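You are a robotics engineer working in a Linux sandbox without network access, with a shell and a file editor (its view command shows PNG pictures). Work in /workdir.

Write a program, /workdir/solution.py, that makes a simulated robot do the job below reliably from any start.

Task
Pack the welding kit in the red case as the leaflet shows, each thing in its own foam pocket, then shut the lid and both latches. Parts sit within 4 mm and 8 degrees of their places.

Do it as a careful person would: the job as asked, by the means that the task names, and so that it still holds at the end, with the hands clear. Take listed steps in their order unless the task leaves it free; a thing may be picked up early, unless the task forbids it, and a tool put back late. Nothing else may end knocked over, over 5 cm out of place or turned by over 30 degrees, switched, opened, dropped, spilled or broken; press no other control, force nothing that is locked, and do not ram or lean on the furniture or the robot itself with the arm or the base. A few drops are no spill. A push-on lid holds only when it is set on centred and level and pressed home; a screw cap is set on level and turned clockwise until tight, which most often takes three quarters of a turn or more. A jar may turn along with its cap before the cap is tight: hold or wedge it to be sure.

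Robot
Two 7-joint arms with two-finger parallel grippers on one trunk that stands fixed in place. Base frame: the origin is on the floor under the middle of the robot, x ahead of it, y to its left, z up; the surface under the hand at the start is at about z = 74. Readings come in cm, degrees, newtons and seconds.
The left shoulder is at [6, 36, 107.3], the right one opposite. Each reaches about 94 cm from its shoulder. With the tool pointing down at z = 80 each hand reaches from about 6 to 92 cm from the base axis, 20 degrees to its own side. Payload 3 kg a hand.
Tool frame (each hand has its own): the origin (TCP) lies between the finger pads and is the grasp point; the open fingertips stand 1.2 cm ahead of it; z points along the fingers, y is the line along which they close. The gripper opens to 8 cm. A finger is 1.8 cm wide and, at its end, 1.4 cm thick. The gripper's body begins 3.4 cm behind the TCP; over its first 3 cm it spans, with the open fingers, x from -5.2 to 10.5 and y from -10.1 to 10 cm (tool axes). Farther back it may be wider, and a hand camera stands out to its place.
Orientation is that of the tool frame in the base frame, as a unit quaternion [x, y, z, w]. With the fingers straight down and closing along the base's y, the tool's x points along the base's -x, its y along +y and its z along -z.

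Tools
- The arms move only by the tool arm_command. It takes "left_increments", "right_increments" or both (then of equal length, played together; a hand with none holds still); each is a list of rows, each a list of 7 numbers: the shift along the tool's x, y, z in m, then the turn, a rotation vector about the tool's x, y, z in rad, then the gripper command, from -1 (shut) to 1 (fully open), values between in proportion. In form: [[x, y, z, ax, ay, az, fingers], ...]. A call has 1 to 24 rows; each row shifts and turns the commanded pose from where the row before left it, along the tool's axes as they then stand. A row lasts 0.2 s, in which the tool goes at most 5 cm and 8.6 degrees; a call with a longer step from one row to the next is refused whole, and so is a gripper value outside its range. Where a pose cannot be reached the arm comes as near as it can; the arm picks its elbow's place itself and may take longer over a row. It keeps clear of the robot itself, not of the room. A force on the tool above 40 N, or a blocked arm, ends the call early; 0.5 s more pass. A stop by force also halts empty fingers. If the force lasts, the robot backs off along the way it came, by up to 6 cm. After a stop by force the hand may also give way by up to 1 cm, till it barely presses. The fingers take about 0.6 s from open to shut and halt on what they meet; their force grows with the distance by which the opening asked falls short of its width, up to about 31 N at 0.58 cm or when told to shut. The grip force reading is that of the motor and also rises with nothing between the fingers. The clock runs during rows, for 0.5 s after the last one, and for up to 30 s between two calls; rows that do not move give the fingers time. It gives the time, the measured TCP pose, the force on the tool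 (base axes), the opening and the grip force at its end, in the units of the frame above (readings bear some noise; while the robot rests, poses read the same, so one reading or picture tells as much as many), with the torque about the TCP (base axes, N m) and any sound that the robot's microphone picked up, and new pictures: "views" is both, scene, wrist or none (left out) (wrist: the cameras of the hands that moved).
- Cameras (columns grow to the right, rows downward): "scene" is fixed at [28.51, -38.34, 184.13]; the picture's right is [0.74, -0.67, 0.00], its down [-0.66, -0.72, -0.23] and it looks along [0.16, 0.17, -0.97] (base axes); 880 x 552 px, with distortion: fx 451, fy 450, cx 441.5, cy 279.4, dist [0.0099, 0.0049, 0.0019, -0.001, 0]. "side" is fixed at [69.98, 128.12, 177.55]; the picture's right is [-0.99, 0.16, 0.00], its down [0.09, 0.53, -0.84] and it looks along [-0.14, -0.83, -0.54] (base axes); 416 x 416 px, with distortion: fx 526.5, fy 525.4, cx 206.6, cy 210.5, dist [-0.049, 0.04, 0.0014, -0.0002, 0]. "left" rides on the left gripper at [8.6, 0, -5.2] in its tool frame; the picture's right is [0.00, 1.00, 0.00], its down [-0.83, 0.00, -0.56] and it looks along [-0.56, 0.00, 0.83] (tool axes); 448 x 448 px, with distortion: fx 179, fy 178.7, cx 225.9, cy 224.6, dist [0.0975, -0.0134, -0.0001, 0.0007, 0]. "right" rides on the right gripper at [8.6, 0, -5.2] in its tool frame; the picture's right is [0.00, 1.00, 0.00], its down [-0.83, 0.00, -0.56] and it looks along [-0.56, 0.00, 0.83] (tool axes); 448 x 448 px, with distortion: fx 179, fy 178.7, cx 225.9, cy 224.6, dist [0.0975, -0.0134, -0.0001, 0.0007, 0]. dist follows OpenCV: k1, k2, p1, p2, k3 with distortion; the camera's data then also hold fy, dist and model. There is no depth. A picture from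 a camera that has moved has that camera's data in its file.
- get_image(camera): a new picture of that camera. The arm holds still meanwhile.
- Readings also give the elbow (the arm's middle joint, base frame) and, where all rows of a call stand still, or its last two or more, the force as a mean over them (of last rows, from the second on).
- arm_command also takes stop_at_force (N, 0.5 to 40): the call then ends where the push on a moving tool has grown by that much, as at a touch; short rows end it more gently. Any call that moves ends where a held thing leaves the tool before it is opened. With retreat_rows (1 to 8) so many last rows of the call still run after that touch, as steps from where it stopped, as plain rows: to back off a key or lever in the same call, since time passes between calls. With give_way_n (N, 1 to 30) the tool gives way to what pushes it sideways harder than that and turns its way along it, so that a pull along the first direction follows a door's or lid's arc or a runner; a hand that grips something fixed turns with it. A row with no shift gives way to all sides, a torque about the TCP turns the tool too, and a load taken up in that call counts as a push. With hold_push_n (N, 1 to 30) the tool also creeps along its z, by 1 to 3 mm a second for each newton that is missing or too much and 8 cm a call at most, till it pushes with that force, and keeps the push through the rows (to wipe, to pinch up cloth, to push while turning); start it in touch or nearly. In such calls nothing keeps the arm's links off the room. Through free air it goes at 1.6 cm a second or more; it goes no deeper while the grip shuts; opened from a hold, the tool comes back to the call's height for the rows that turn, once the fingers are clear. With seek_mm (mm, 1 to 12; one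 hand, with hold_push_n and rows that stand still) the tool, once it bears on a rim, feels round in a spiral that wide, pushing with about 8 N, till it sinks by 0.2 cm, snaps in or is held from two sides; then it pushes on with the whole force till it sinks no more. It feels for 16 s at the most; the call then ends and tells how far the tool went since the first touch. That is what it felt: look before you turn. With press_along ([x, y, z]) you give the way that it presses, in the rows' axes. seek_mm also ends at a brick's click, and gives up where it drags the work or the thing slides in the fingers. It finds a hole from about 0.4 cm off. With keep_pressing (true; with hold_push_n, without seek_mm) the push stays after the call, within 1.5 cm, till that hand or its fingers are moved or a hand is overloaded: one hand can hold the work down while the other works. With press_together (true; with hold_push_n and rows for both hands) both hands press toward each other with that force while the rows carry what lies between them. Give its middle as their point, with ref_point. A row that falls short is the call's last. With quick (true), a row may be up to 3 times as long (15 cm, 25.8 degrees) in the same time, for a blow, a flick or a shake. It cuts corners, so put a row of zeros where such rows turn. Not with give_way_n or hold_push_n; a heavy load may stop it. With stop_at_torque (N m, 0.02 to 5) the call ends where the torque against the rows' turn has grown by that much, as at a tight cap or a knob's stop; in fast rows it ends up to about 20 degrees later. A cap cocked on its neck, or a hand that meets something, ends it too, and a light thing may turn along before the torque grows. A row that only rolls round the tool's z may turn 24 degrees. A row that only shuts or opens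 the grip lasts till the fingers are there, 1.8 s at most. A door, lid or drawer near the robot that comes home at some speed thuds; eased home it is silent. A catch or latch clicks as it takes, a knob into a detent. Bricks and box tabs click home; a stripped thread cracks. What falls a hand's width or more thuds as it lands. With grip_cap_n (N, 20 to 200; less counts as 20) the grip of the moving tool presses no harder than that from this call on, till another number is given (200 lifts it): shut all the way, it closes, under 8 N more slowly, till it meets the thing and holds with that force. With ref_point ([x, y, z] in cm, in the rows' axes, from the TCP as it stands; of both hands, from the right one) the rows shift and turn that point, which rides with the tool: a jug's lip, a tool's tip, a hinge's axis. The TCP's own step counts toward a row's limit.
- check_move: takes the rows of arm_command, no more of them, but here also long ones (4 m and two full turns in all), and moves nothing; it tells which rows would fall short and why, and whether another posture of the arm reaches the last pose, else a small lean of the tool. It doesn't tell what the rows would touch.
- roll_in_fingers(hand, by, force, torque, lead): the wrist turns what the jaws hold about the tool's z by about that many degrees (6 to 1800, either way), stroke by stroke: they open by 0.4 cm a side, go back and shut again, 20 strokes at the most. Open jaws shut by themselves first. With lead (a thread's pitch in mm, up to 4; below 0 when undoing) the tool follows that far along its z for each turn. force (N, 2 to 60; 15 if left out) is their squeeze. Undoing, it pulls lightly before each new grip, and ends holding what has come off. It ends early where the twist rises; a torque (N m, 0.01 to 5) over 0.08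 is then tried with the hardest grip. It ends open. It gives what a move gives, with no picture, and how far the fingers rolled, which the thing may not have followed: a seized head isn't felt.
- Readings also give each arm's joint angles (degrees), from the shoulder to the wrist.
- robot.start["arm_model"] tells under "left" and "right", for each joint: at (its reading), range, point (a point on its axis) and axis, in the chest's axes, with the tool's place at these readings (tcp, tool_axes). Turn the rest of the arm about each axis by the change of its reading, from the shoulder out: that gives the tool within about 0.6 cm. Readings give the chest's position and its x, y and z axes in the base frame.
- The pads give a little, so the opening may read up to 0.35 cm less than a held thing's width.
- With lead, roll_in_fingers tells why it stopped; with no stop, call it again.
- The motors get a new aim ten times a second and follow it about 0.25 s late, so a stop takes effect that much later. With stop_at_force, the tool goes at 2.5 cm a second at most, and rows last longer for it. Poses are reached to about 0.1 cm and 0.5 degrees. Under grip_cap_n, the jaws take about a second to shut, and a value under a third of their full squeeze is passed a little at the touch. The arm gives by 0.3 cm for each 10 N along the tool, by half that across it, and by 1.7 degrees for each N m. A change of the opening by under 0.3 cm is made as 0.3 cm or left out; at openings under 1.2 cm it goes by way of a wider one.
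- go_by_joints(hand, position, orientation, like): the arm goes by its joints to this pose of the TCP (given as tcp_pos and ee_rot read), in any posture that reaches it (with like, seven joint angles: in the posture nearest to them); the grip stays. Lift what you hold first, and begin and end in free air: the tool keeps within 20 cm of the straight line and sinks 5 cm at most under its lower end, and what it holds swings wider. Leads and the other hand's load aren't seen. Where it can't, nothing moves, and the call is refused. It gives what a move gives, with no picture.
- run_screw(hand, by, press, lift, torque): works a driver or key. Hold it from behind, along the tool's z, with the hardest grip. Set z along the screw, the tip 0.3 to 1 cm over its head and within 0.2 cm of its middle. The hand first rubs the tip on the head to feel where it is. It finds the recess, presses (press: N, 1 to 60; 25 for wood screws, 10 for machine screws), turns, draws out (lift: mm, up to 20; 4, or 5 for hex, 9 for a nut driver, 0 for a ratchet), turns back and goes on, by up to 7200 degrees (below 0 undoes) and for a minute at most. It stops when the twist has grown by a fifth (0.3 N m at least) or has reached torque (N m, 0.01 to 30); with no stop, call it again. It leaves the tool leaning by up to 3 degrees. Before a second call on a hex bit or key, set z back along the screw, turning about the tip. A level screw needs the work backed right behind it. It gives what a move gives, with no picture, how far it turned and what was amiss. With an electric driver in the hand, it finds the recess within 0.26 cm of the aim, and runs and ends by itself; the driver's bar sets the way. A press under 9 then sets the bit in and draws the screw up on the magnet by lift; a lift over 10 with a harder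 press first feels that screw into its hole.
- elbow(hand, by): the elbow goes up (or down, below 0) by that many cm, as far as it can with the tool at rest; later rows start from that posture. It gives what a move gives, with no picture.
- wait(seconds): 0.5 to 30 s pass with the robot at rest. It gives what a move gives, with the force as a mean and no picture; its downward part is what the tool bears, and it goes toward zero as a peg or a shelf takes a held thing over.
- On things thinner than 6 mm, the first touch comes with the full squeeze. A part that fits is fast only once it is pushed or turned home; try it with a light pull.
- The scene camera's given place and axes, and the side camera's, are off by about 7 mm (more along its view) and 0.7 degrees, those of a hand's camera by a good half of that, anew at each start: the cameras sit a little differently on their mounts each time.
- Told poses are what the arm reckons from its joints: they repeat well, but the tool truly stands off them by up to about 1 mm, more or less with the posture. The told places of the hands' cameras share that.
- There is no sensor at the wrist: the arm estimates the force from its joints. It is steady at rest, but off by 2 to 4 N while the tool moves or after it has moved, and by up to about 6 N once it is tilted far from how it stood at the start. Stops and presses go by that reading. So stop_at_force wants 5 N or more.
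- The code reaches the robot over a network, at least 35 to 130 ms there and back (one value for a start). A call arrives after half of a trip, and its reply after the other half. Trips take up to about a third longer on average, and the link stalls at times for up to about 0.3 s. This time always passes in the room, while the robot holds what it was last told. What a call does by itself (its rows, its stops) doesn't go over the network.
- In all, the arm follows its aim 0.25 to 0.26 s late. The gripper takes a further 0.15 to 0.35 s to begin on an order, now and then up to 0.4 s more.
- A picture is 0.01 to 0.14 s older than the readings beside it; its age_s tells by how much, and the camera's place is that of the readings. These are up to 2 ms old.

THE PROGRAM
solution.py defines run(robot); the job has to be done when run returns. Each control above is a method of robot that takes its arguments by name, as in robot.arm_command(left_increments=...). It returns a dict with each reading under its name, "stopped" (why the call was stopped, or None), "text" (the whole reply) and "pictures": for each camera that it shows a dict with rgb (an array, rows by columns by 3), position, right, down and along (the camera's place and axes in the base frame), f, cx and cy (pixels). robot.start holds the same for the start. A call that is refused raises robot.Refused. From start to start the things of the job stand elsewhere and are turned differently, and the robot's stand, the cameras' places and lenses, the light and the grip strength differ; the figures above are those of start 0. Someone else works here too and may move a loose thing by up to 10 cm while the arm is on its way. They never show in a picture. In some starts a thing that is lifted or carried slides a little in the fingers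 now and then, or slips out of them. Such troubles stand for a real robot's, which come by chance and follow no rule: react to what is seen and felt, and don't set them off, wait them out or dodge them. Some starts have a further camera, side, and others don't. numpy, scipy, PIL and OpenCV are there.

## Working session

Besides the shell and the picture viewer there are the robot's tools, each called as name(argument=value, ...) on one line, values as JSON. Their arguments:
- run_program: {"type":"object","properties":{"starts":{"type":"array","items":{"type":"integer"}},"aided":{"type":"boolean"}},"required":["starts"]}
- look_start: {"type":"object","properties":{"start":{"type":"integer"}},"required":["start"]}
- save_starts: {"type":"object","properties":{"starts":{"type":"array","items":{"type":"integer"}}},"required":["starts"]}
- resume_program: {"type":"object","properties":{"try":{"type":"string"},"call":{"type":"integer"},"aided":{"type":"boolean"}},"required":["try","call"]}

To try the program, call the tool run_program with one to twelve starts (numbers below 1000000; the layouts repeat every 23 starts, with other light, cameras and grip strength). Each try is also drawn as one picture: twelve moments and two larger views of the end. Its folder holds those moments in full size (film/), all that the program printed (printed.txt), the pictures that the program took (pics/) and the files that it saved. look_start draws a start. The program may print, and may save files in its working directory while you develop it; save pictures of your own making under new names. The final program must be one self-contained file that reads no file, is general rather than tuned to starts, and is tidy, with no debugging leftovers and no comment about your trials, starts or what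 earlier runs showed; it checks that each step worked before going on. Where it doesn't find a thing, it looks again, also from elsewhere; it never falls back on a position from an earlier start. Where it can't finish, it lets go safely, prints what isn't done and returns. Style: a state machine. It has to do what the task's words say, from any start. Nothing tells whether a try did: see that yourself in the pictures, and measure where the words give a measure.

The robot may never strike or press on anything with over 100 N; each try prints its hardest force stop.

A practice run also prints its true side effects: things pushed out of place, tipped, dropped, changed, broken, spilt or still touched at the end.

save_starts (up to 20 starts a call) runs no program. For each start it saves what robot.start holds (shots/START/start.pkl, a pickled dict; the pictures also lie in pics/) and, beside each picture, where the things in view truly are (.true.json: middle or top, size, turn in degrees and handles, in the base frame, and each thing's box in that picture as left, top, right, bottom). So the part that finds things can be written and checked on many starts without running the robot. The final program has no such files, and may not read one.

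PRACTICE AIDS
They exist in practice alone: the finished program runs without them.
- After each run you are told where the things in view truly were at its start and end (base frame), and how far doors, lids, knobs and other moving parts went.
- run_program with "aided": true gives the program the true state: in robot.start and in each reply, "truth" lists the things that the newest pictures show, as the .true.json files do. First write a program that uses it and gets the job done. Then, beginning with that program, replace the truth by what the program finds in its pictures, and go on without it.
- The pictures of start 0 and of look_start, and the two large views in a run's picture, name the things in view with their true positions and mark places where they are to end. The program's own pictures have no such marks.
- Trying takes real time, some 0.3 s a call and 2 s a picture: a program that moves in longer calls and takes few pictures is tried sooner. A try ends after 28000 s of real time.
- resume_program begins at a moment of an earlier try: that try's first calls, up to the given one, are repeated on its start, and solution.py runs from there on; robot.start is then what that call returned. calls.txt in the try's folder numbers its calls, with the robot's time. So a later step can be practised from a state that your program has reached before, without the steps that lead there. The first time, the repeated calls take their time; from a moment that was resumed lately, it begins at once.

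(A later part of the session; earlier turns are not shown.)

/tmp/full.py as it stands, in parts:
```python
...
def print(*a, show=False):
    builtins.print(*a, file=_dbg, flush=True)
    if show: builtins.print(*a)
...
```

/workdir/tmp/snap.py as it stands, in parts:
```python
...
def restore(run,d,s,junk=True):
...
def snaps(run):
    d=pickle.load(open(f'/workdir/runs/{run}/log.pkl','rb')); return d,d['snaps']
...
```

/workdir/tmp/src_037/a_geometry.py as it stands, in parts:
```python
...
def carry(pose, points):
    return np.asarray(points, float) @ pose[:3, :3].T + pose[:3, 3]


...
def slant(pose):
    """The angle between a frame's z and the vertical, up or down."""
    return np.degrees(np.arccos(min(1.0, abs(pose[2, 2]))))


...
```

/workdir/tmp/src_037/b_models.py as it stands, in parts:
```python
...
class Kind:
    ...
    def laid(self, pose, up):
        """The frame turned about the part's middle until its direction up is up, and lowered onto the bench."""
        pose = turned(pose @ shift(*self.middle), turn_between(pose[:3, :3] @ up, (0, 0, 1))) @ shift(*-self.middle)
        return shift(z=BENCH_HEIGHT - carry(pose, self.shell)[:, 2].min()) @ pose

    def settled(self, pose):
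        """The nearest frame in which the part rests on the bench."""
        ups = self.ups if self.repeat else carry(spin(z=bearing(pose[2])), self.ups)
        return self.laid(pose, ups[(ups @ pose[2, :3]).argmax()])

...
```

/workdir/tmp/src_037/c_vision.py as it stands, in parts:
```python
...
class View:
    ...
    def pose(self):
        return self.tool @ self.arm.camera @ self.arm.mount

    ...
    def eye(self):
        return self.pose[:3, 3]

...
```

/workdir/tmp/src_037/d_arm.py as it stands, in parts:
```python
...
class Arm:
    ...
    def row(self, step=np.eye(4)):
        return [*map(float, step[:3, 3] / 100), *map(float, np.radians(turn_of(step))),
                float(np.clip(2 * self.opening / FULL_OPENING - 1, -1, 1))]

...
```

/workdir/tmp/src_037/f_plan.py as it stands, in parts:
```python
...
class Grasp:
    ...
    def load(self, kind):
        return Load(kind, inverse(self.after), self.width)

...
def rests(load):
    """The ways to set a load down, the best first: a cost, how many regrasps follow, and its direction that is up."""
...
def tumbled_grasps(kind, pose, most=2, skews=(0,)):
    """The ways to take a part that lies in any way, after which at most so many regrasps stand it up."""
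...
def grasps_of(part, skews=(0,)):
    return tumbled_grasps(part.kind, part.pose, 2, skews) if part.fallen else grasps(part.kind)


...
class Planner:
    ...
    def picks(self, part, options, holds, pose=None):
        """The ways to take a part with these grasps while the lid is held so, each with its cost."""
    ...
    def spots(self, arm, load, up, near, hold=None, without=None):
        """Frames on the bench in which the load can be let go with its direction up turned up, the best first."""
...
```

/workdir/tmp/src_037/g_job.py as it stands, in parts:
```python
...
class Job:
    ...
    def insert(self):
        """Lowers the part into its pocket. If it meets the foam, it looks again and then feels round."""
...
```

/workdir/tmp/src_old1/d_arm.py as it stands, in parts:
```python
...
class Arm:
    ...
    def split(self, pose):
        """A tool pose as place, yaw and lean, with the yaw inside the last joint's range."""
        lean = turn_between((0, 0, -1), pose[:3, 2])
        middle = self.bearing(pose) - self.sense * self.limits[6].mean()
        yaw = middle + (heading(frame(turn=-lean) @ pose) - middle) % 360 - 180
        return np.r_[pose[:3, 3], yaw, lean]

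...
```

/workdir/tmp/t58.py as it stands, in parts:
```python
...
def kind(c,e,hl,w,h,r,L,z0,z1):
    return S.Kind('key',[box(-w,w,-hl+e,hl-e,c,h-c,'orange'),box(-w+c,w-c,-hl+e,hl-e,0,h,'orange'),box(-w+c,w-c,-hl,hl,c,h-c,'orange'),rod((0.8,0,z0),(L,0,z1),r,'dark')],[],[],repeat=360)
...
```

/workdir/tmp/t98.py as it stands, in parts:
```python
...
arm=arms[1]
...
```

```bash
cd /workdir; for d in runs/037_*; do echo "== $d"; grep -v '^ \|^\[\|^mounts' $d/debug.txt; done; awk '/PICK bolt/{c++} c>=1' runs/037_start166/debug.txt | cut -c1-260 | head -150
```

```text
== runs/037_start162
The kit is packed, the lid shut and both latches closed.
== runs/037_start163
PICK: the tape measure has slipped out of the fingers
INSERT: the stand foot does not go in
The kit is packed, the lid shut and both latches closed.
== runs/037_start164
INSERT: the small nose die has slipped out of the fingers
The kit is packed, the lid shut and both latches closed.
== runs/037_start165
The kit is packed, the lid shut and both latches closed.
== runs/037_start166
INSERT: the small cup die has slipped out of the fingers
INSERT: the bolt has slipped out of the fingers
INSERT: the bolt has slipped out of the fingers
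SET_DOWN: the bolt has slipped out of the fingers
CHOOSE: the bolt cannot be reached
CHOOSE: the bolt cannot be reached
CHOOSE: the bolt cannot be reached
CHOOSE: the bolt cannot be reached
CHOOSE: the bolt cannot be reached
CHOOSE: the bolt cannot be reached
CHOOSE: the bolt cannot be reached
CHOOSE: the bolt cannot be reached
CHOOSE: the bolt cannot be reached
CHOOSE: the bolt cannot be reached
CHOOSE: the bolt cannot be reached
Not done: pack the bolt, pack the tape measure, pack the marker, pack the stand foot, pack the stand foot, pack the key, shut the lid, close a latch, close a latch
== runs/037_start169
The kit is packed, the lid shut and both latches closed.
== runs/037_start171
The kit is packed, the lid shut and both latches closed.
== runs/037_start172
The kit is packed, the lid shut and both latches closed.
== runs/037_start177
The kit is packed, the lid shut and both latches closed.
== runs/037_start179
SET_DOWN: the bolt has slipped out of the fingers
The kit is packed, the lid shut and both latches closed.
== runs/037_start182
The kit is packed, the lid shut and both latches closed.
== runs/037_start183
The kit is packed, the lid shut and both latches closed.
[903s cpu126 call445] PICK bolt [-16.   28.6] left yaw-0 slant8 skew0 open2.5 lid105.0 direct 
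   #97 hover 0.77 n145 d[-0.02 -0.02 -0.13] r[-0. -0. -0.] z73.92 t0
   #97 last 0.77 n92 d[-0.02 -0.03 -0.  ] r[-0. -0. -0.] z73.92 t0
   #98 load 0.44 n50 d[ 0.   -0.07  0.01] r[-0.1 -0.   0. ]
[914s cpu126 call452] INSERT 
   #99 load 0.31 n50 d[ 0. -0.  0.] r[-0.  0. -0.]
   #99 case 0.99 n379 d[-0.01  0.05  0.03] r[ 0.   0.1 -0. ] z76.21 t0
   down d[-0.07  0.01 -0.07] r[ 0.  -0.1  0.3] F[ 2.7 -0.6  2.9] w1.18 q[52. 55.  1. 76.  7. 54. 48.] (False, 0.0)
[946s cpu126 call468] CHECK 
   #100 check 0.64 n62 d[ 0.    0.01 -0.3 ] r[-0.5 -0.7  0. ] z74.31 t1
   #101 check 0.77 n64 d[ 0.    0.01 -0.2 ] r[-0.5 -1.5  0. ] z74.41 t1
[951s cpu126 call472] CHOOSE 
[951s cpu127 call472] INSPECT bolt [-9.7 46.8] left yaw-0 slant8 skew0 open2.5 lid105.0 direct 
   #102 inspect 0.97 n53 d[ 0.06  0.   -0.  ] r[-0. -0. -0.] z73.96 t0
[958s cpu128 call476] PICK bolt [-9.6 46.8] left yaw-0 slant8 skew0 open2.5 lid105.0 direct 
   #103 hover 0.71 n145 d[-0.01 -0.   -0.07] r[-0.  0.  0.] z73.89 t0
   #103 last 0.54 n92 d[-0.02  0.   -0.  ] r[-0. -0. -0.] z73.89 t0
   #104 load 0.51 n48 d[-0.    0.2  -0.03] r[ 0.1 -0.  -0. ]
[970s cpu128 call483] INSERT 
      call495 arm_command [] stopped in row 8 (left hand): the held thing left the tool; the commanded pose is now the measured one
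INSERT: the bolt has slipped out of the fingers
[993s cpu129 call495] RECOVER 
   #105 case 1.00 n428 d[ 0.06  0.14 -0.05] r[ 0.  -0.1 -0. ] z76.16 t0
[1007s cpu129 call503] CHOOSE 
[1007s cpu129 call503] TRACE 
   #113 guess 0.51 n953 d[-1.36  0.42 -1.01] r[69.6 12.  -6.3] z75.99 t71
   #113 traced 0.54 n1337 d[-1.37  0.41 -1.03] r[69.4 10.6 -4. ] z75.97 t70
[1053s cpu157 call519] CHOOSE woodenblo(-10,39,0) tapemeasu(-16,-24,71) standfoot(3,39,18) key(18,-25,-82) bolt(-16,37) marker(0,28,-165) standfoot(14,40,30) bolt(-8,-15)
[1053s cpu161 call519] PICK bolt [ -8.  -15.3] right yaw96 slant22 skew101 open1.8 lid105.0  
   #114 load 0.27 n67 d[-0.04  0.03  0.04] r[-0.  0. -0.]
[1081s cpu161 call525] SET_DOWN 
   #115 load 0.97 n67 d[ 0.   -0.01 -0.  ] r[ 0. -0. -0.]
      call538 arm_command [] stopped in row 12 (right hand): the force on the tool changed by as much as was asked; the commanded pose now lies on the row's line, as far along as the tool got
   set d[ 0.06 -0.06  0.02] r[-0.2  0.2  0. ] F[-1.7  0.5  1.8] w0.48 q[ -9.  30.  -0. 133.  -8.  65.  -3.] ()
[1110s cpu163 call540] CHOOSE woodenblo(-10,39,0) tapemeasu(-16,-24,71) standfoot(3,39,18) key(18,-25,-82) bolt(-16,37) marker(0,28,-165) standfoot(14,40,30) bolt(-10,-34)
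[1110s cpu164 call540] INSPECT bolt [-10. -34.] right yaw60 slant8 skew0 open2.5 lid105.0 direct 
   #116 inspect 0.98 n53 d[-0.09 -0.06 -0.  ] r[ 0.  0. -0.] z74.00 t0
[1117s cpu164 call544] PICK bolt [-10.1 -34.1] right yaw60 slant8 skew0 open2.5 lid105.0 direct 
   #117 hover 0.81 n147 d[-0.01 -0.   -0.07] r[ 0. -0.  0.] z73.92 t0
   #117 last 0.73 n94 d[-0.01 -0.01 -0.  ] r[ 0. -0. -0.] z73.92 t0
   #118 load 0.68 n46 d[ 0.   -0.02  0.02] r[-0.1 -0.   0. ]
[1129s cpu164 call551] INSERT 
      call553 arm_command [] stopped in row 7 (right hand): the held thing left the tool; the commanded pose is now the measured one
INSERT: the bolt has slipped out of the fingers
[1134s cpu164 call553] RECOVER 
   #119 case 1.00 n427 d[0.01 0.02 0.01] r[-0.  -0.   0.1] z76.17 t0
[1146s cpu165 call560] CHOOSE 
[1146s cpu165 call560] TRACE 
   #127 guess 0.54 n997 d[-0.11 -0.22 -2.99] r[-49.6 -59.8   2.8] z74.01 t78
   #127 traced 0.51 n1381 d[-0.12 -0.2  -2.85] r[-51.2 -60.6   4.5] z74.15 t79
[1195s cpu193 call577] CHOOSE woodenblo(-10,39,0) tapemeasu(-16,-24,71) standfoot(3,39,18) key(18,-25,-82) bolt(-16,37) marker(0,28,-165) standfoot(14,40,30) bolt(-5,-30)
[1195s cpu197 call577] PICK bolt [ -4.9 -29.6] right yaw-38 slant0 skew43 open1.9 lid105.0  
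   #128 load 0.93 n62 d[ 0.01  0.02 -0.01] r[-0.  0. -0.]
[1226s cpu197 call583] SET_DOWN 
   #129 load 0.69 n62 d[ 0. -0.  0.] r[0. 0. 0.]
   #129 load 0.59 n53 d[ 0.05 -0.    0.09] r[ 0.  -1.5  0.2]
      call593 arm_command [] stopped in row 11 (right hand): the force on the tool changed by as much as was asked; the commanded pose now lies on the row's line, as far along as the tool got
   set d[-0.01 -0.03 -0.02] r[-0.   0.1 -0.3] F[0.2 0.2 2. ] w0.5 q[ -6.  20.   0. 158.  -3.   2. -47.] ()
[1249s cpu198 call595] CHOOSE 
[1249s cpu198 call595] TRACE 
   #137 guess 0.57 n1038 d[ 1.21  1.13 -2.52] r[ 67.6 -54.6 -13.1] z74.48 t87
   #137 traced 0.57 n1411 d[ 1.22  1.14 -2.51] r[ 61.8 -61.4  -3. ] z74.49 t87
[1296s cpu224 call612] CHOOSE woodenblo(-10,39,0) tapemeasu(-16,-24,71) standfoot(3,39,18) key(18,-25,-82) bolt(-16,37) marker(0,28,-165) standfoot(14,40,30) bolt(-3,-29)
[1296s cpu228 call612] PICK bolt [ -2.8 -28.9] right yaw43 slant22 skew47 open2.5 lid105.0  
   #138 load 0.68 n24 d[-0.01  0.    0.01] r[-0.  0. -0.]
[1324s cpu228 call618] SET_DOWN 
      call619 arm_command [] stopped in row 3 (right hand): the held thing left the tool; the commanded pose is now the measured one
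SET_DOWN: the bolt has slipped out of the fingers
[1326s cpu229 call619] RECOVER 
   #139 case 1.00 n310 d[ 0.01 -0.03  0.01] r[-0.  -0.   0.1] z76.18 t0
[1338s cpu230 call626] CHOOSE 
[1338s cpu230 call626] TRACE 
   #147 guess 0.57 n851 d[-1.31 -3.85  0.26] r[   7. -179.    0.] z77.26 t179
   #147 traced 0.57 n1187 d[-1.34 -3.89  0.24] r[   7.4 -179.4   -1.9] z77.24 t179
[1387s cpu256 call642] CHOOSE woodenblo(-10,39,0) tapemeasu(-16,-24,71) standfoot(3,39,18) key(18,-25,-82) bolt(-16,37) marker(0,28,-165) standfoot(14,40,30) bolt(-5,-33)
[1387s cpu324 call642] INSPECT bolt [-15.9  37.2] right yaw45 slant0 skew0 open2.5 lid105.0 direct 
   #148 inspect 0.98 n51 d[-0.11  0.11  0.  ] r[-0.  0. -0.] z73.93 t0
[1426s cpu324 call648] PICK bolt [-16.   37.3] right yaw45 slant0 skew0 open2.5 lid105.0 direct 
   #149 hover 0.86 n151 d[0.   0.01 0.06] r[0. 0. 0.] z73.99 t0
   #149 last 0.83 n100 d[-0.    0.02 -0.  ] r[ 0. -0. -0.] z73.99 t0
   #150 load 0.62 n51 d[0.   0.04 0.01] r[ 0. -0.  0.]
[1438s cpu325 call655] INSERT 
   #151 load 0.70 n54 d[-0.    0.01 -0.  ] r[ 0. -0. -0.]
   #151 case 1.00 n306 d[0.02 0.01 0.01] r[ 0.   0.1 -0.2] z76.19 t0
      call673 arm_command [] stopped in row 24 (right hand): the force on the tool changed by as much as was asked; the commanded pose now lies on the row's line, as far along as the tool got
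   down d[-0.03  0.02  0.01] r[-0.1  0.   0.2] F[ 1.7 -0.5  3.5] w1.2 q[ 16.  20.  -1. 146.   1.  14.  75.] (True, 0.0)
[1476s cpu325 call675] CHECK 
   #152 check 0.88 n62 d[-0.   -0.02 -0.2 ] r[ 1.2 -0.5 -0. ] z74.39 t1
[1477s cpu325 call676] CHOOSE 
CHOOSE: the bolt cannot be reached
[1477s cpu392 call676] RECOVER 
   #153 case 1.00 n416 d[ 0.01 -0.01 -0.05] r[ 0.  -0.1 -0. ] z76.14 t0
[1516s cpu392 call682] CHOOSE 
[1516s cpu392 call682] TRACE 
   #161 guess 0.63 n803 d[0.04 0.02 0.23] r[  11.3 -179.     0.2] z77.23 t179
   #161 traced 0.63 n1210 d[ 0.05 -0.02  0.23] r[  15.2 -178.4   -1.7] z77.23 t179
[1564s cpu417 call700] CHOOSE woodenblo(-10,39,0) tapemeasu(-16,-24,71) standfoot(3,39,18) key(18,-25,-82) marker(0,28,-165) standfoot(14,40,30) bolt(-5,-33)
CHOOSE: the bolt cannot be reached
[1564s cpu486 call700] RECOVER 
   #162 case 1.00 n307 d[-0.02  0.03  0.04] r[-0.  -0.   0.2] z76.19 t0
[1604s cpu486 call706] CHOOSE 
[1604s cpu486 call706] TRACE 
   #170 guess 0.62 n872 d[-0.11 -0.06  0.29] r[ 11.9 177.2   0.9] z77.29 t178
   #170 traced 0.59 n1219 d[-0.1  -0.07  0.24] r[ 11.  178.1   2.6] z77.24 t178
[1649s cpu513 call722] CHOOSE woodenblo(-10,39,0) tapemeasu(-16,-24,71) standfoot(3,39,18) key(18,-25,-82) marker(0,28,-165) standfoot(14,40,30) bolt(-5,-33)
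CHOOSE: the bolt cannot be reached
[1649s cpu585 call722] RECOVER 
   #171 case 1.00 n335 d[-0.01 -0.02 -0.01] r[-0. -0. -0.] z76.17 t0
[1689s cpu586 call728] CHOOSE 
[1689s cpu586 call728] TRACE 
   #179 guess 0.62 n871 d[-0.08  0.01  0.26] r[  4.1 178.1  -0.4] z77.26 t178
   #179 traced 0.56 n1228 d[-0.07  0.05  0.26] r[  4.1 178.1  -1.8] z77.26 t178
[1733s cpu612 call744] CHOOSE woodenblo(-10,39,0) tapemeasu(-16,-24,71) standfoot(3,39,18) key(18,-25,-82) marker(0,28,-165) standfoot(14,40,30) bolt(-5,-33)
CHOOSE: the bolt cannot be reached
[1733s cpu681 call744] RECOVER 
   #180 case 1.00 n412 d[ 0.01  0.04 -0.04] r[ 0.1 -0.   0. ] z76.13 t0
[1774s cpu681 call750] CHOOSE 
[1774s cpu681 call750] TRACE 
   #188 guess 0.64 n869 d[-0.02 -0.01  0.25] r[-11.  178.3   0.3] z77.25 t179
   #188 traced 0.62 n1201 d[-0.07 -0.01  0.29] r[-10.9 177.7   0.4] z77.29 t178
[1818s cpu706 call766] CHOOSE woodenblo(-10,39,0) tapemeasu(-16,-24,71) standfoot(3,39,18) key(18,-25,-82) marker(0,28,-165) standfoot(14,40,30) bolt(-5,-33)
CHOOSE: the bolt cannot be reached
[1818s cpu779 call766] RECOVER 
   #189 case 1.00 n372 d[ 0.03 -0.06  0.06] r[-0.1  0.  -0.2] z76.19 t0
[1857s cpu780 call772] CHOOSE 
[1857s cpu780 call772] TRACE 
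   #197 guess 0.64 n846 d[ 0.01 -0.04  0.25] r[  2.2 179.4   1. ] z77.25 t179
   #197 traced 0.59 n1224 d[-0.01 -0.08  0.31] r[ -6.7 179.2   2.8] z77.31 t178
[1902s cpu806 call788] CHOOSE woodenblo(-10,39,0) tapemeasu(-16,-24,71) standfoot(3,39,18) key(18,-25,-82) marker(0,28,-165) standfoot(14,40,30) bolt(-5,-33)
CHOOSE: the bolt cannot be reached
[1902s cpu877 call788] RECOVER 
   #198 case 1.00 n337 d[-0.03  0.01 -0.01] r[0.  0.  0.1] z76.18 t0
[1942s cpu877 call794] CHOOSE 
[1942s cpu877 call794] TRACE 
   #206 guess 0.64 n785 d[0.05 0.03 0.2 ] r[   5.  -179.6    0.6] z77.20 t180
   #206 traced 0.61 n1228 d[ 0.04 -0.01  0.25] r[   4.1 -179.7   -1.5] z77.25 t179
[1992s cpu903 call812] CHOOSE woodenblo(-10,39,0) tapemeasu(-16,-24,71) standfoot(3,39,18) key(18,-25,-82) marker(0,28,-165) standfoot(14,40,30) bolt(-5,-33)
CHOOSE: the bolt cannot be reached
[1992s cpu972 call812] RECOVER 
   #207 case 1.00 n412 d[-0.02  0.05 -0.04] r[ 0. -0.  0.] z76.14 t0
[2031s cpu973 call818] CHOOSE 
[2031s cpu973 call818] TRACE 
   #215 guess 0.56 n837 d[-0.05 -0.    0.2 ] r[  5.7 178.   -0.3] z77.20 t178
   #215 traced 0.59 n1188 d[-0.08 -0.05  0.28] r[  5.2 177.9   1.5] z77.28 t178
[2078s cpu997 call836] CHOOSE woodenblo(-10,39,0) tapemeasu(-16,-24,71) standfoot(3,39,18) key(18,-25,-82) marker(0,28,-165) standfoot(14,40,30) bolt(-5,-33)
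CHOOSE: the bolt cannot be reached
[2078s cpu1068 call836] RECOVER 
   #216 case 1.00 n307 d[-0.   -0.01  0.06] r[-0.   0.   0.1] z76.20 t0
[2118s cpu1069 call842] CHOOSE 
[2118s cpu1069 call842] TRACE 
```

```bash
cd /workdir/tmp; cat snap.py; cat t106.py; cat why.py | head -60
```

```text
from why import *
KINDS={k.name:k for k in S.KIT+[S.BLOCK]}
def restore(run,d,s,junk=True):
    k=int(run.split('start')[1])%23; r=R(); r.start=pickle.load(open(f'/workdir/shots/{k}/start.pkl','rb')); arms=[S.Arm(r,'right'),S.Arm(r,'left')]
    sc=S.Scene(s['case']); sc.bench=s['bench']; sc.lid=s['lid']; sc.folds=dict(s['folds'])
    sc.loose=[S.Part(KINDS[n],p,staged=st) for n,p,st in s['loose'] if n in KINDS]
    if junk: sc.loose+=[S.Part(S.Kind('junk',[S.disc(2,0,4)],[],[]),p) for n,p,st in s['loose'] if n=='junk']
    sc.packed={S.POCKETS[i]:p for i,p in s['packed'].items()}
    for a,(p,q,w) in zip(arms,s['arms']): a.pose=a.aim=p; a.angles=q; a.width=a.opening=w
    arms[0].make_way(s['bench'][1,3])
    return sc,arms,S.Planner(sc,arms)
def snaps(run):
    d=pickle.load(open(f'/workdir/runs/{run}/log.pkl','rb')); return d,d['snaps']
def contacts(arm,solids,case,n=3):
    m,r=arm.links(arm.angles[None]); res=[]
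    for s in solids:
        dd=s.distance(m[0])-r; res.append((dd.min(),f'link{dd.argmin()}',s))
        for nm,b in zip(('fing','palm','cam','wrist'),(S.fingers(arm.width),S.PALM,S.CAMERA_BODY,S.BODIES[arm.side][-3:])): res.append((s.distance(S.carry(arm.pose,S.cloud(b,.7))).min(),nm,s))
    return ' | '.join(f"{d:.1f} {nm}/{S.carry(S.inverse(case),s.pose[:3,3]).round().astype(int)}" for d,nm,s in sorted(res,key=lambda x:x[0])[:n])
from why import *
import time
seed=int(sys.argv[1]); N=int(sys.argv[2]); rng=np.random.default_rng(seed)
KS=[S.CUPS[0],S.CUPS[2],S.NOSES[0],S.NOSES[2],S.COUPLER,S.BOLT,S.BOLT,S.TAPE,S.FOOT,S.FOOT,S.FOOT,S.MARKER,S.KEY]
ZONES={'back':((12.5,27),(-22,22)),'side':((-12,12),(19.5,25)),'front':((-19,-12),(-20,20))}
for n in range(N):
    k=int(rng.integers(23)); kind=KS[rng.integers(len(KS))]; zone=rng.choice(['back','back','back','side','front'])
    sc,arms,pl=setup(k,0); sc.loose=[]; arms[0].make_way(sc.case[1,3])
    for a in arms: a.pose=a.aim=a.parking; a.angles=a.postures([a.parking])[0][0]
    for po in S.POCKETS:
        if S.KIT.index(po.kind)<S.KIT.index(kind): sc.packed[po]=po.pose
    up=kind.ups[rng.integers(6) if kind.topple>90 else rng.integers(5) if kind.topple==90 else 0]
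    if kind is S.BOLT: up=kind.ups[1]
    while True:
        (u0,u1),(v0,v1)=ZONES[zone]; u,v=rng.uniform(u0,u1),rng.uniform(v0,v1)*(rng.choice([-1,1]) if zone=='side' else 1)
        pose=S.spin(z=rng.uniform(-180,180))@kind.laid(np.eye(4),up); m=S.carry(pose,kind.middle); w=S.carry(sc.case,(u,v,0)); pose=S.shift(*(w-m)[:2])@pose
        if S.distance(sc.fixtures(12)[1:],S.carry(pose,kind.shell)).min()>0.05: break
    p=S.Part(kind,pose); sc.loose=[p]; t=time.time()
    pk=pl.pick(p,sc.empty_pockets()[0])
    res='FAIL' if pk is None else 'pull' if pk.pull is not None else 'ok'
    print(res,zone,f'L{k}',kind.name,up.round(1),f'({u:.1f},{v:.1f}) h{S.heading(pose):.0f} {time.time()-t:.0f}s',flush=True)
from feas import *
def why(arm,pose,solids,opening,case):
    an,ok=arm.postures([pose])
    if not ok[0]:
        bad=[f"j{i+1}={a:.0f}" for i,a in enumerate(an[0]) if not arm.limits[i,0]<=a<=arm.limits[i,1]]; return 'reach '+' '.join(bad)
    m,r=arm.links(an); res=[]
    for s in solids:
        d=s.distance(m[0])-r-arm.ELBOW_PLAY; res.append((d.min(),f'link{d.argmin()}',s))
        for nm,(p,pad) in zip(('fing','palm','cam','wrist'),[(S.cloud(b,.7),p) for b,p in ((S.fingers(opening),0),(S.PALM,.3),(S.CAMERA_BODY,.3),(S.BODIES[arm.side][-3:],.3))]): res.append((s.distance(S.carry(pose,p)).min()-pad,nm,s))
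    d,nm,s=min(res,key=lambda x:x[0]); return f"{d:.1f} {nm}/{S.carry(S.inverse(case),s.pose[:3,3]).round().astype(int)}"
def prep(k,name,at,seed=0):
    sc,arms,pl=setup(k,seed)
    p=min([p for p in sc.loose if name in p.kind.name],key=lambda p:np.linalg.norm(S.carry(S.inverse(sc.case),p.pose[:3,3])[:2]-at))
    sc.loose=[q for q in sc.loose if S.KIT.index(q.kind)>=S.KIT.index(p.kind)]
    for po in S.POCKETS:
        if S.KIT.index(po.kind)<S.KIT.index(p.kind): sc.packed[po]=po.pose
    return sc,arms,pl,p
def go(k,name,at,n=2,seed=0):
    sc,arms,pl,p=prep(k,name,at,seed)
    print('L',k,name,S.carry(S.inverse(sc.case),p.pose[:3,3]),round(S.heading(p.pose)))
    for hold in [None]+pl.lid_holds():
      for arm in ([pl.other(hold.arm)] if hold else arms[at[1]>0:][:1]):
        so=pl.obstacles(arm,hold,p); G=S.grasps(p.kind); W=np.array([g.way(p.pose) for g in G]); op=np.array([g.span+.6 for g in G])
        r=np.min([arm.hand_room(arm.side,W[:,j],so,op) for j in range(3)],0); o=np.argsort(-r)[:1]; r2=np.min([arm.room(W[:,j],so,op) for j in range(3)],0); o=list(dict.fromkeys(list(o)+list(np.argsort(-r2)[:1])))
        for i in o: print('  ',arm.side[0]+'L'*bool(hold),f"y{yaw(W[i,0]):.0f} t{S.slant(W[i,0]):.0f} s{S.apart(G[i].before,G[i].after)[1]:.0f}",' | '.join(why(arm,w,so,op[i],sc.case) for w in W[i]))
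if __name__=='__main__':
    for a in eval(sys.argv[1]): go(*a)
```

```bash
cd /workdir/tmp; cat > t108.py <<'E'
from snap import *
import time
run='037_start166'; d,ss=snaps(run)
s=[s for s in ss if s['state']=='CHOOSE' and s['call']==700][0]
sc,arms,pl=restore(run,d,s)
p=[p for p in sc.loose if p.kind is S.BOLT][0]
print(p.pose.round(2))
G=S.grasps_of(p); print(len(G))
for g in G[:12]:
    at=p.pose@g.before; R=S.rests(g.load(p.kind))
    print(round(g.cost,1),'slant',round(S.slant(at)),'w',round(g.width,2),'tipz',(S.carry(at,(0,0,1.2))[2]-74).round(2),[(round(c),r,u.round(2).tolist()) for c,r,u in R][:2])
ways=pl.picks(p,G,[None]); print(len(ways))
for c,pk in ways[:8]:
    ld=pk.grasp.load(p.kind); R=S.rests(ld)
    at=p.pose@pk.grasp.before
    _,regr,up=R[0]
    sp=list(S.itertools.islice(pl.spots(pk.arm,ld,up,p.pose,None,p),30))
    nx=S.tumbled_grasps(p.kind,p.kind.settled(p.kind.laid(np.eye(4),up)),regr-1)
    print(round(c,1),pk.arm.side,round(S.slant(at)),regr,up.round(2),len(sp),len(nx))
E
python t108.py
```

```text
[[ -1.   -0.3  -0.   41.4]
 [ -0.3   1.    0.  -41.8]
 [  0.    0.   -1.   77.3]
 [  0.    0.    0.    1. ]]
5544
50.4 slant 0 w 0.66 tipz 1.61 [(50, 2, [-0.0, 0.0, -1.0])]
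50.4 slant 0 w 0.66 tipz 1.61 [(50, 2, [0.0, -0.0, -1.0])]
50.4 slant 0 w 0.65 tipz 1.61 [(50, 2, [-0.0, 0.0, -1.0])]
50.4 slant 0 w 0.61 tipz 1.61 [(50, 2, [-0.0, 0.0, -1.0])]
50.4 slant 0 w 0.65 tipz 1.61 [(50, 2, [0.0, -0.0, -1.0])]
50.4 slant 0 w 0.61 tipz 1.61 [(50, 2, [0.0, -0.0, -1.0])]
50.4 slant 0 w 0.61 tipz 1.61 [(50, 2, [-0.0, 0.0, -1.0])]
50.4 slant 0 w 0.65 tipz 1.61 [(50, 2, [0.0, 0.0, -1.0])]
50.4 slant 0 w 0.61 tipz 1.61 [(50, 2, [0.0, -0.0, -1.0])]
50.4 slant 0 w 0.65 tipz 1.61 [(50, 2, [-0.0, -0.0, -1.0])]
50.4 slant 0 w 0.66 tipz 1.61 [(50, 2, [-0.0, 0.0, -1.0])]
50.4 slant 0 w 0.66 tipz 1.61 [(50, 2, [0.0, 0.0, -1.0])]
495
52.3 right 0 2 [-0.  0. -1.] 30 0
52.3 right 0 2 [-0.  0. -1.] 30 0
52.3 right 0 2 [-0.  0. -1.] 30 0
52.3 right 0 2 [-0.  0. -1.] 30 0
52.4 right 0 2 [-0.  0. -1.] 30 0
52.4 right 0 2 [-0. -0. -1.] 30 0
52.4 right 0 2 [-0.  0. -1.] 30 0
52.5 right 0 2 [-0. -0. -1.] 30 0
```

```bash
cd /workdir; for d in runs/0[23][0-9]_*; do s=$(grep -h 'slipped' $d/debug.txt 2>/dev/null | sed 's/ has slipped.*//; s/: the /:/' | tr '\n' ','); [ -n "$s" ] && echo "$(basename $d) $(grep -c ' PICK ' $d/debug.txt) picks: $s"; done
```

```text
020_start12 3 picks: PICK:small cup die,
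022_start0 20 picks: PICK:small cup die,
022_start3 18 picks: PICK:stand foot,RECOVER:stand foot,RECOVER:stand foot,RECOVER:stand foot,RECOVER:stand foot,RECOVER:stand foot,RECOVER:stand foot,RECOVER:stand foot,RECOVER:stand foot,RECOVER:stand foot,RECOVER:stand foot,FINISH:stand foot,FINISH:stand foot,
024_start15 7 picks: INSERT:large nose die,
024_start19 27 picks: INSERT:stand foot,
024_start3 19 picks: INSERT:stand foot,
025_start1 18 picks: INSERT:small cup die,INSERT:large cup die,INSERT:small nose die,INSERT:coupler,INSERT:coupler,INSERT:bolt,INSERT:bolt,INSERT:bolt,INSERT:tape measure,INSERT:marker,INSERT:stand foot,
025_start11 19 picks: INSERT:small cup die,INSERT:medium cup die,INSERT:small nose die,INSERT:medium nose die,INSERT:large nose die,INSERT:coupler,INSERT:tape measure,INSERT:stand foot,INSERT:stand foot,INSERT:key,
025_start16 17 picks: INSERT:small cup die,INSERT:large cup die,INSERT:large nose die,INSERT:coupler,INSERT:tape measure,INSERT:marker,
025_start17 18 picks: INSERT:medium cup die,INSERT:large cup die,INSERT:small nose die,INSERT:large nose die,INSERT:coupler,INSERT:bolt,INSERT:bolt,INSERT:bolt,INSERT:marker,
025_start18 21 picks: INSERT:welder,INSERT:large cup die,INSERT:medium nose die,PICK:large nose die,INSERT:coupler,INSERT:coupler,INSERT:bolt,INSERT:stand foot,INSERT:key,
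025_start2 15 picks: INSERT:small cup die,INSERT:large cup die,INSERT:small nose die,INSERT:bolt,INSERT:tape measure,INSERT:marker,
025_start21 21 picks: INSERT:small cup die,INSERT:medium cup die,INSERT:large nose die,INSERT:coupler,INSERT:coupler,INSERT:bolt,INSERT:bolt,INSERT:bolt,INSERT:marker,INSERT:stand foot,
025_start4 19 picks: INSERT:small cup die,INSERT:medium cup die,INSERT:large cup die,INSERT:small nose die,INSERT:medium nose die,INSERT:bolt,INSERT:bolt,INSERT:bolt,INSERT:key,
025_start6 19 picks: INSERT:small cup die,INSERT:large cup die,INSERT:bolt,INSERT:bolt,SET_DOWN:marker,INSERT:stand foot,INSERT:stand foot,SET_DOWN:key,
025_start9 24 picks: INSERT:medium cup die,INSERT:large cup die,INSERT:large nose die,INSERT:coupler,INSERT:coupler,INSERT:bolt,INSERT:marker,INSERT:stand foot,SET_DOWN:key,
026_start24 17 picks: INSERT:small cup die,INSERT:coupler,SET_DOWN:bolt,
026_start25 20 picks: INSERT:stand foot,
026_start27 21 picks: INSERT:medium cup die,INSERT:coupler,INSERT:bolt,
026_start29 22 picks: SET_DOWN:bolt,
026_start31 23 picks: PICK:large cup die,INSERT:stand foot,
026_start32 24 picks: INSERT:coupler,INSERT:bolt,INSERT:tape measure,INSERT:key,
026_start34 21 picks: INSERT:large nose die,INSERT:bolt,
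026_start39 24 picks: INSERT:bolt,
026_start40 29 picks: INSERT:small cup die,INSERT:medium nose die,INSERT:coupler,INSERT:bolt,INSERT:bolt,
026_start41 25 picks: PICK:large cup die,INSERT:large cup die,INSERT:small nose die,INSERT:large nose die,INSERT:marker,
026_start45 24 picks: INSERT:coupler,INSERT:marker,SET_DOWN:marker,
027_start46 24 picks: INSERT:key,
027_start56 25 picks: PICK:tape measure,SET_DOWN:tape measure,PICK:marker,INSERT:stand foot,
027_start58 21 picks: SET_DOWN:tape measure,
027_start60 24 picks: SET_DOWN:stand foot,
027_start61 20 picks: PICK:medium cup die,
029_start61 31 picks: INSERT:small cup die,PICK:stand foot,SET_DOWN:stand foot,INSERT:stand foot,
029_start75 21 picks: PICK:medium nose die,
029_start76 24 picks: PICK:bolt,PICK:marker,PICK:stand foot,
029_start82 25 picks: PICK:welder,SET_DOWN:coupler,PICK:key,
029_start83 22 picks: PICK:small cup die,SET_DOWN:stand foot,
029_start86 24 picks: INSERT:large cup die,INSERT:coupler,
029_start88 22 picks: SET_DOWN:marker,
034_start120 25 picks: PICK:bolt,INSERT:bolt,
034_start123 19 picks: INSERT:stand foot,
034_start133 22 picks: SET_DOWN:bolt,PICK:tape measure,
036_start149 20 picks: SET_DOWN:stand foot,INSERT:coupler,INSERT:stand foot,
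036_start150 21 picks: PICK:stand foot,
036_start155 26 picks: INSERT:medium nose die,INSERT:bolt,
037_start163 21 picks: PICK:tape measure,
037_start164 23 picks: INSERT:small nose die,
037_start166 19 picks: INSERT:small cup die,INSERT:bolt,INSERT:bolt,SET_DOWN:bolt,
037_start179 21 picks: SET_DOWN:bolt,
```

```bash
cd /workdir/tmp; cat > t109.py <<'E'
import sys,glob,pickle,numpy as np
sys.path.insert(0,'/workdir')
from collections import defaultdict
res=defaultdict(list); n=defaultdict(int)
for f in sorted(glob.glob('/workdir/runs/03[467]_*/log.pkl')):
    d=pickle.load(open(f,'rb')); prev=None; row=[]
    for e in d['log']:
        if not e['load'] or not e['truth']: prev=None; continue
        T=e['tool']; name=e['load'][0]
        c=[t for t in e['truth'] if 'middle' in t and name.split()[-1] in t['name']]
        if not c: continue
        P=[(np.linalg.inv(T)@np.r_[t['middle'],1])[:3] for t in c]; p=min(P,key=np.linalg.norm)
        if np.linalg.norm(p)>6: continue
        if prev is not None and prev[0]==name and e['time']-prev[2]<80:
            dd=p-prev[1]; n[name.split()[-1]]+=1
            if np.linalg.norm(dd)>0.17: res[name.split()[-1]].append(dd.round(1).tolist()); row.append(f"{name.split()[-1]}{dd[[0,2]].round(1).tolist()}")
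        prev=(name,p,e['time'])
    print(f.split('/')[-2],' '.join(row))
print(dict(n))
E
python t109.py
```

```text
034_start116 
034_start117 
034_start118 
034_start119 
034_start120 
034_start123 
034_start124 
034_start125 
034_start131 
034_start133 
034_start135 
034_start136 
036_start124 
036_start138 
036_start144 
036_start145 
036_start149 
036_start150 
036_start151 
036_start152 
036_start153 
036_start155 
036_start157 
036_start158 
037_start162 
037_start163 
037_start164 
037_start165 
037_start166 
037_start169 
037_start171 
037_start172 
037_start177 
037_start179 
037_start182 
037_start183 
{}
```

```bash
cd /workdir/tmp; python - <<'E'
import pickle
d=pickle.load(open('/workdir/runs/037_start166/log.pkl','rb'))
for i in (98,99,104,114,115,118):
    e=d['log'][i]; print(i,e['load'] and e['load'][0], e['truth'] and [t for t in e['truth']][:3] if isinstance(e['truth'],list) else e['truth'])
E
```

```text
98 bolt [{'name': 'finished welder with tied flex', 'centre': [52.1, -5.7, 77.5], 'size': [29.2, 10.4, 5.8], 'yaw': -90.0, 'tilt': 0, 'foot_top_z': [74.6, 80.5]}, {'name': 'small cup die', 'centre': [43.3, 6.8, 76.1], 'size': [3.2, 3.2, 3.1], 'yaw': -125.0, 'tilt': 0, 'foot_top_z': [74.6, 77.7]}, {'name': 'small nose die', 'centre': [37.9, 6.7, 76.3], 'size': [3.2, 3.2, 3.5], 'yaw': -154.0, 'tilt': 0, 'foot_top_z': [74.6, 78.1]}]
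99 bolt [{'name': 'finished welder with tied flex', 'centre': [52.1, -5.7, 77.5], 'size': [29.2, 10.4, 5.8], 'yaw': -90.0, 'tilt': 0, 'foot_top_z': [74.6, 80.5]}, {'name': 'small cup die', 'centre': [43.3, 6.8, 76.1], 'size': [3.2, 3.2, 3.1], 'yaw': -125.0, 'tilt': 0, 'foot_top_z': [74.6, 77.7]}, {'name': 'small nose die', 'centre': [37.9, 6.7, 76.3], 'size': [3.2, 3.2, 3.5], 'yaw': -154.0, 'tilt': 0, 'foot_top_z': [74.6, 78.1]}]
104 bolt [{'name': 'finished welder with tied flex', 'centre': [52.1, -5.7, 77.5], 'size': [29.2, 10.4, 5.8], 'yaw': -90.0, 'tilt': 0, 'foot_top_z': [74.6, 80.5]}, {'name': 'small cup die', 'centre': [43.3, 6.8, 76.1], 'size': [3.2, 3.2, 3.1], 'yaw': -125.0, 'tilt': 0, 'foot_top_z': [74.6, 77.7]}, {'name': 'small nose die', 'centre': [37.9, 6.7, 76.3], 'size': [3.2, 3.2, 3.5], 'yaw': -154.0, 'tilt': 0, 'foot_top_z': [74.6, 78.1]}]
114 bolt [{'name': 'finished welder with tied flex', 'centre': [52.1, -5.7, 77.5], 'size': [29.2, 10.4, 5.8], 'yaw': -90.0, 'tilt': 0, 'foot_top_z': [74.6, 80.5]}, {'name': 'small cup die', 'centre': [43.3, 6.8, 76.1], 'size': [3.2, 3.2, 3.1], 'yaw': -125.0, 'tilt': 0, 'foot_top_z': [74.6, 77.7]}, {'name': 'small nose die', 'centre': [37.9, 6.7, 76.3], 'size': [3.2, 3.2, 3.5], 'yaw': -154.0, 'tilt': 0, 'foot_top_z': [74.6, 78.1]}]
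115 bolt [{'name': 'finished welder with tied flex', 'centre': [52.1, -5.7, 77.5], 'size': [29.2, 10.4, 5.8], 'yaw': -90.0, 'tilt': 0, 'foot_top_z': [74.6, 80.5]}, {'name': 'small cup die', 'centre': [43.3, 6.8, 76.1], 'size': [3.2, 3.2, 3.1], 'yaw': -125.0, 'tilt': 0, 'foot_top_z': [74.6, 77.7]}, {'name': 'small nose die', 'centre': [37.9, 6.7, 76.3], 'size': [3.2, 3.2, 3.5], 'yaw': -154.0, 'tilt': 0, 'foot_top_z': [74.6, 78.1]}]
118 bolt [{'name': 'finished welder with tied flex', 'centre': [52.1, -5.7, 77.5], 'size': [29.2, 10.4, 5.8], 'yaw': -90.0, 'tilt': 0, 'foot_top_z': [74.6, 80.5]}, {'name': 'small cup die', 'centre': [43.3, 6.8, 76.1], 'size': [3.2, 3.2, 3.1], 'yaw': -125.0, 'tilt': 0, 'foot_top_z': [74.6, 77.7]}, {'name': 'small nose die', 'centre': [37.9, 6.7, 76.3], 'size': [3.2, 3.2, 3.5], 'yaw': -154.0, 'tilt': 0, 'foot_top_z': [74.6, 78.1]}]
```

```bash
cd /workdir/tmp; sed -i "s/'middle' in t/'centre' in t/; s/t\['middle'\]/t['centre']/" t109.py; python t109.py
```

```text
034_start116 measure[0.1, 0.2] foot[-0.1, 0.2] foot[-0.0, 0.3]
034_start117 bolt[-0.1, 0.1] foot[0.0, 0.2]
034_start118 die[0.2, 0.0] foot[0.0, 0.1] bolt[-0.1, 0.1]
034_start119 
034_start120 marker[-0.1, 0.1]
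034_start123 die[0.1, 0.5] foot[0.0, 0.8]
034_start124 
034_start125 measure[-0.0, 0.1]
034_start131 foot[-0.3, 0.1]
034_start133 welder[-0.0, 0.4] bolt[0.2, -0.0]
034_start135 die[-0.1, 0.1] marker[-0.2, -0.0] foot[0.2, -0.0]
034_start136 
036_start124 
036_start138 
036_start144 
036_start145 
036_start149 die[-0.1, 0.0]
036_start150 
036_start151 coupler[-0.2, -0.0]
036_start152 coupler[-0.2, -0.1]
036_start153 
036_start155 foot[-0.1, 0.3] welder[0.0, 0.3] foot[-0.2, 0.3] foot[-0.0, 0.3]
036_start157 
036_start158 
037_start162 
037_start163 foot[0.1, 0.1]
037_start164 foot[-0.2, 0.3] measure[0.1, 0.0]
037_start165 
037_start166 
037_start169 die[-0.1, -0.0] bolt[0.1, 0.1]
037_start171 
037_start172 
037_start177 die[0.0, 0.9] foot[-0.1, 0.1] foot[0.0, 0.3]
037_start179 foot[-0.0, 0.2]
037_start182 
037_start183 marker[-0.0, 0.2]
{'die': 235, 'welder': 38, 'coupler': 82, 'bolt': 133, 'measure': 45, 'marker': 55, 'foot': 140}
```

```bash
cd /workdir; ls dev; cat dev/drop.py; tail -n 30 dev/$(ls -t dev | grep '^k' | head -1); cat tmp/allfeas.sh
```

```text
debug.py
drop.py
e1.py
e2.py
e3.py
e4.py
e5.py
j1.py
j2.py
k1.py
k10.py
k11.py
k12.py
k2.py
k3.py
k4.py
k5.py
k6.py
k7.py
k8.py
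k9.py
xlib.py


# ---- development only: let parts fall on the way, to practise the recovery
DROP = dict(chance=0.16, rng=np.random.default_rng(int(time.time() * 1000) % 100000 + os.getpid()), done=set(), kinds=None)
_go = Job.go
def _dropping_go(self, arm, goal):
    rng = DROP['rng']; key = self.pocket if arm.load else None
    if not arm.load or key in DROP['done'] or self.hold or (DROP['kinds'] and arm.load.kind not in DROP['kinds']):
        return _go(self, arm, goal)
    DROP['done'].add(key)
    if rng.random() > DROP['chance'] * (0.4 if arm.load.kind is WELDER else 1):
        return _go(self, arm, goal)
    self.park(self.planner.other(arm))
    stops = self.planner.route(arm, goal); at = rng.uniform(-0.3, 1) * len(stops)
    for pose, angles in stops[:max(0, int(at))]: arm.swing(pose, angles)
    ahead = arm.aim
    if at > 0:
        a, b = arm.angles, stops[int(at)][1]; way = arm.chain(np.array([a + (b - a) * (at % 1), b]))[2]
        arm.move(way[0], step=1.6, turn=5); ahead = way[1]
    d = (ahead - arm.aim)[:3, 3]; step = shift(*(unit(d) * min(1.2, np.linalg.norm(d) / 4)) @ arm.aim[:3, :3])
    arm.opening = min(8, arm.width + 1.0)
    arm.command([arm.row(step)] * 3 + [arm.row()] * 3); arm.aim = arm.pose
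    print('   DROPPED', arm.load.kind.name, carry(inverse(self.scene.bench), (arm.pose @ arm.load.pose)[:3, 3]))
    arm.move(shift(z=1.5) @ arm.aim); arm.grip(0)
    arm.check_arrival()
Job.go = _dropping_go

def script(s):
    s.find_case(); s.calibrate(); R, L = s.arms; sc = s.scene
    s.go(R, tool((36, -45, 95)))
    for x in np.arange(33, 22, -0.75):
        p = tool((x, -45, 95), 0, (20, 0, 0)); q = R.postures([p])[0][0]
        if q[3] > 176: break
        if q[3] < 168: R.travel(p); continue
        R.travel(p, step=.5); print('x', x, 'model', q.round(1), 'real', R.angles, 'off', np.round(apart(R.pose, p), 2), R.reply['stopped'], show=True)
    R.travel(tool((36, -45, 95)))
    for x in np.arange(33, 22, -0.75):
        p = tool((x, -45, 95), 0, (0, 0, 0)); q = R.postures([p])[0][0]
        if q[3] > 176: break
        if q[3] < 168: R.travel(p); continue
        R.travel(p, step=.5); print('x', x, 'model', q.round(1), 'real', R.angles, 'off', np.round(apart(R.pose, p), 2), R.reply['stopped'], show=True)
cd /workdir; (OMP_NUM_THREADS=1 timeout 570 python3 tmp/feas.py 0 1 2 3 4 5 6 7 8 9 10 11 > tmp/f1.txt 2>&1 & OMP_NUM_THREADS=1 timeout 570 python3 tmp/feas.py 12 13 14 15 16 17 18 19 20 21 22 > tmp/f2.txt 2>&1; wait); cat tmp/f1.txt tmp/f2.txt 
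```

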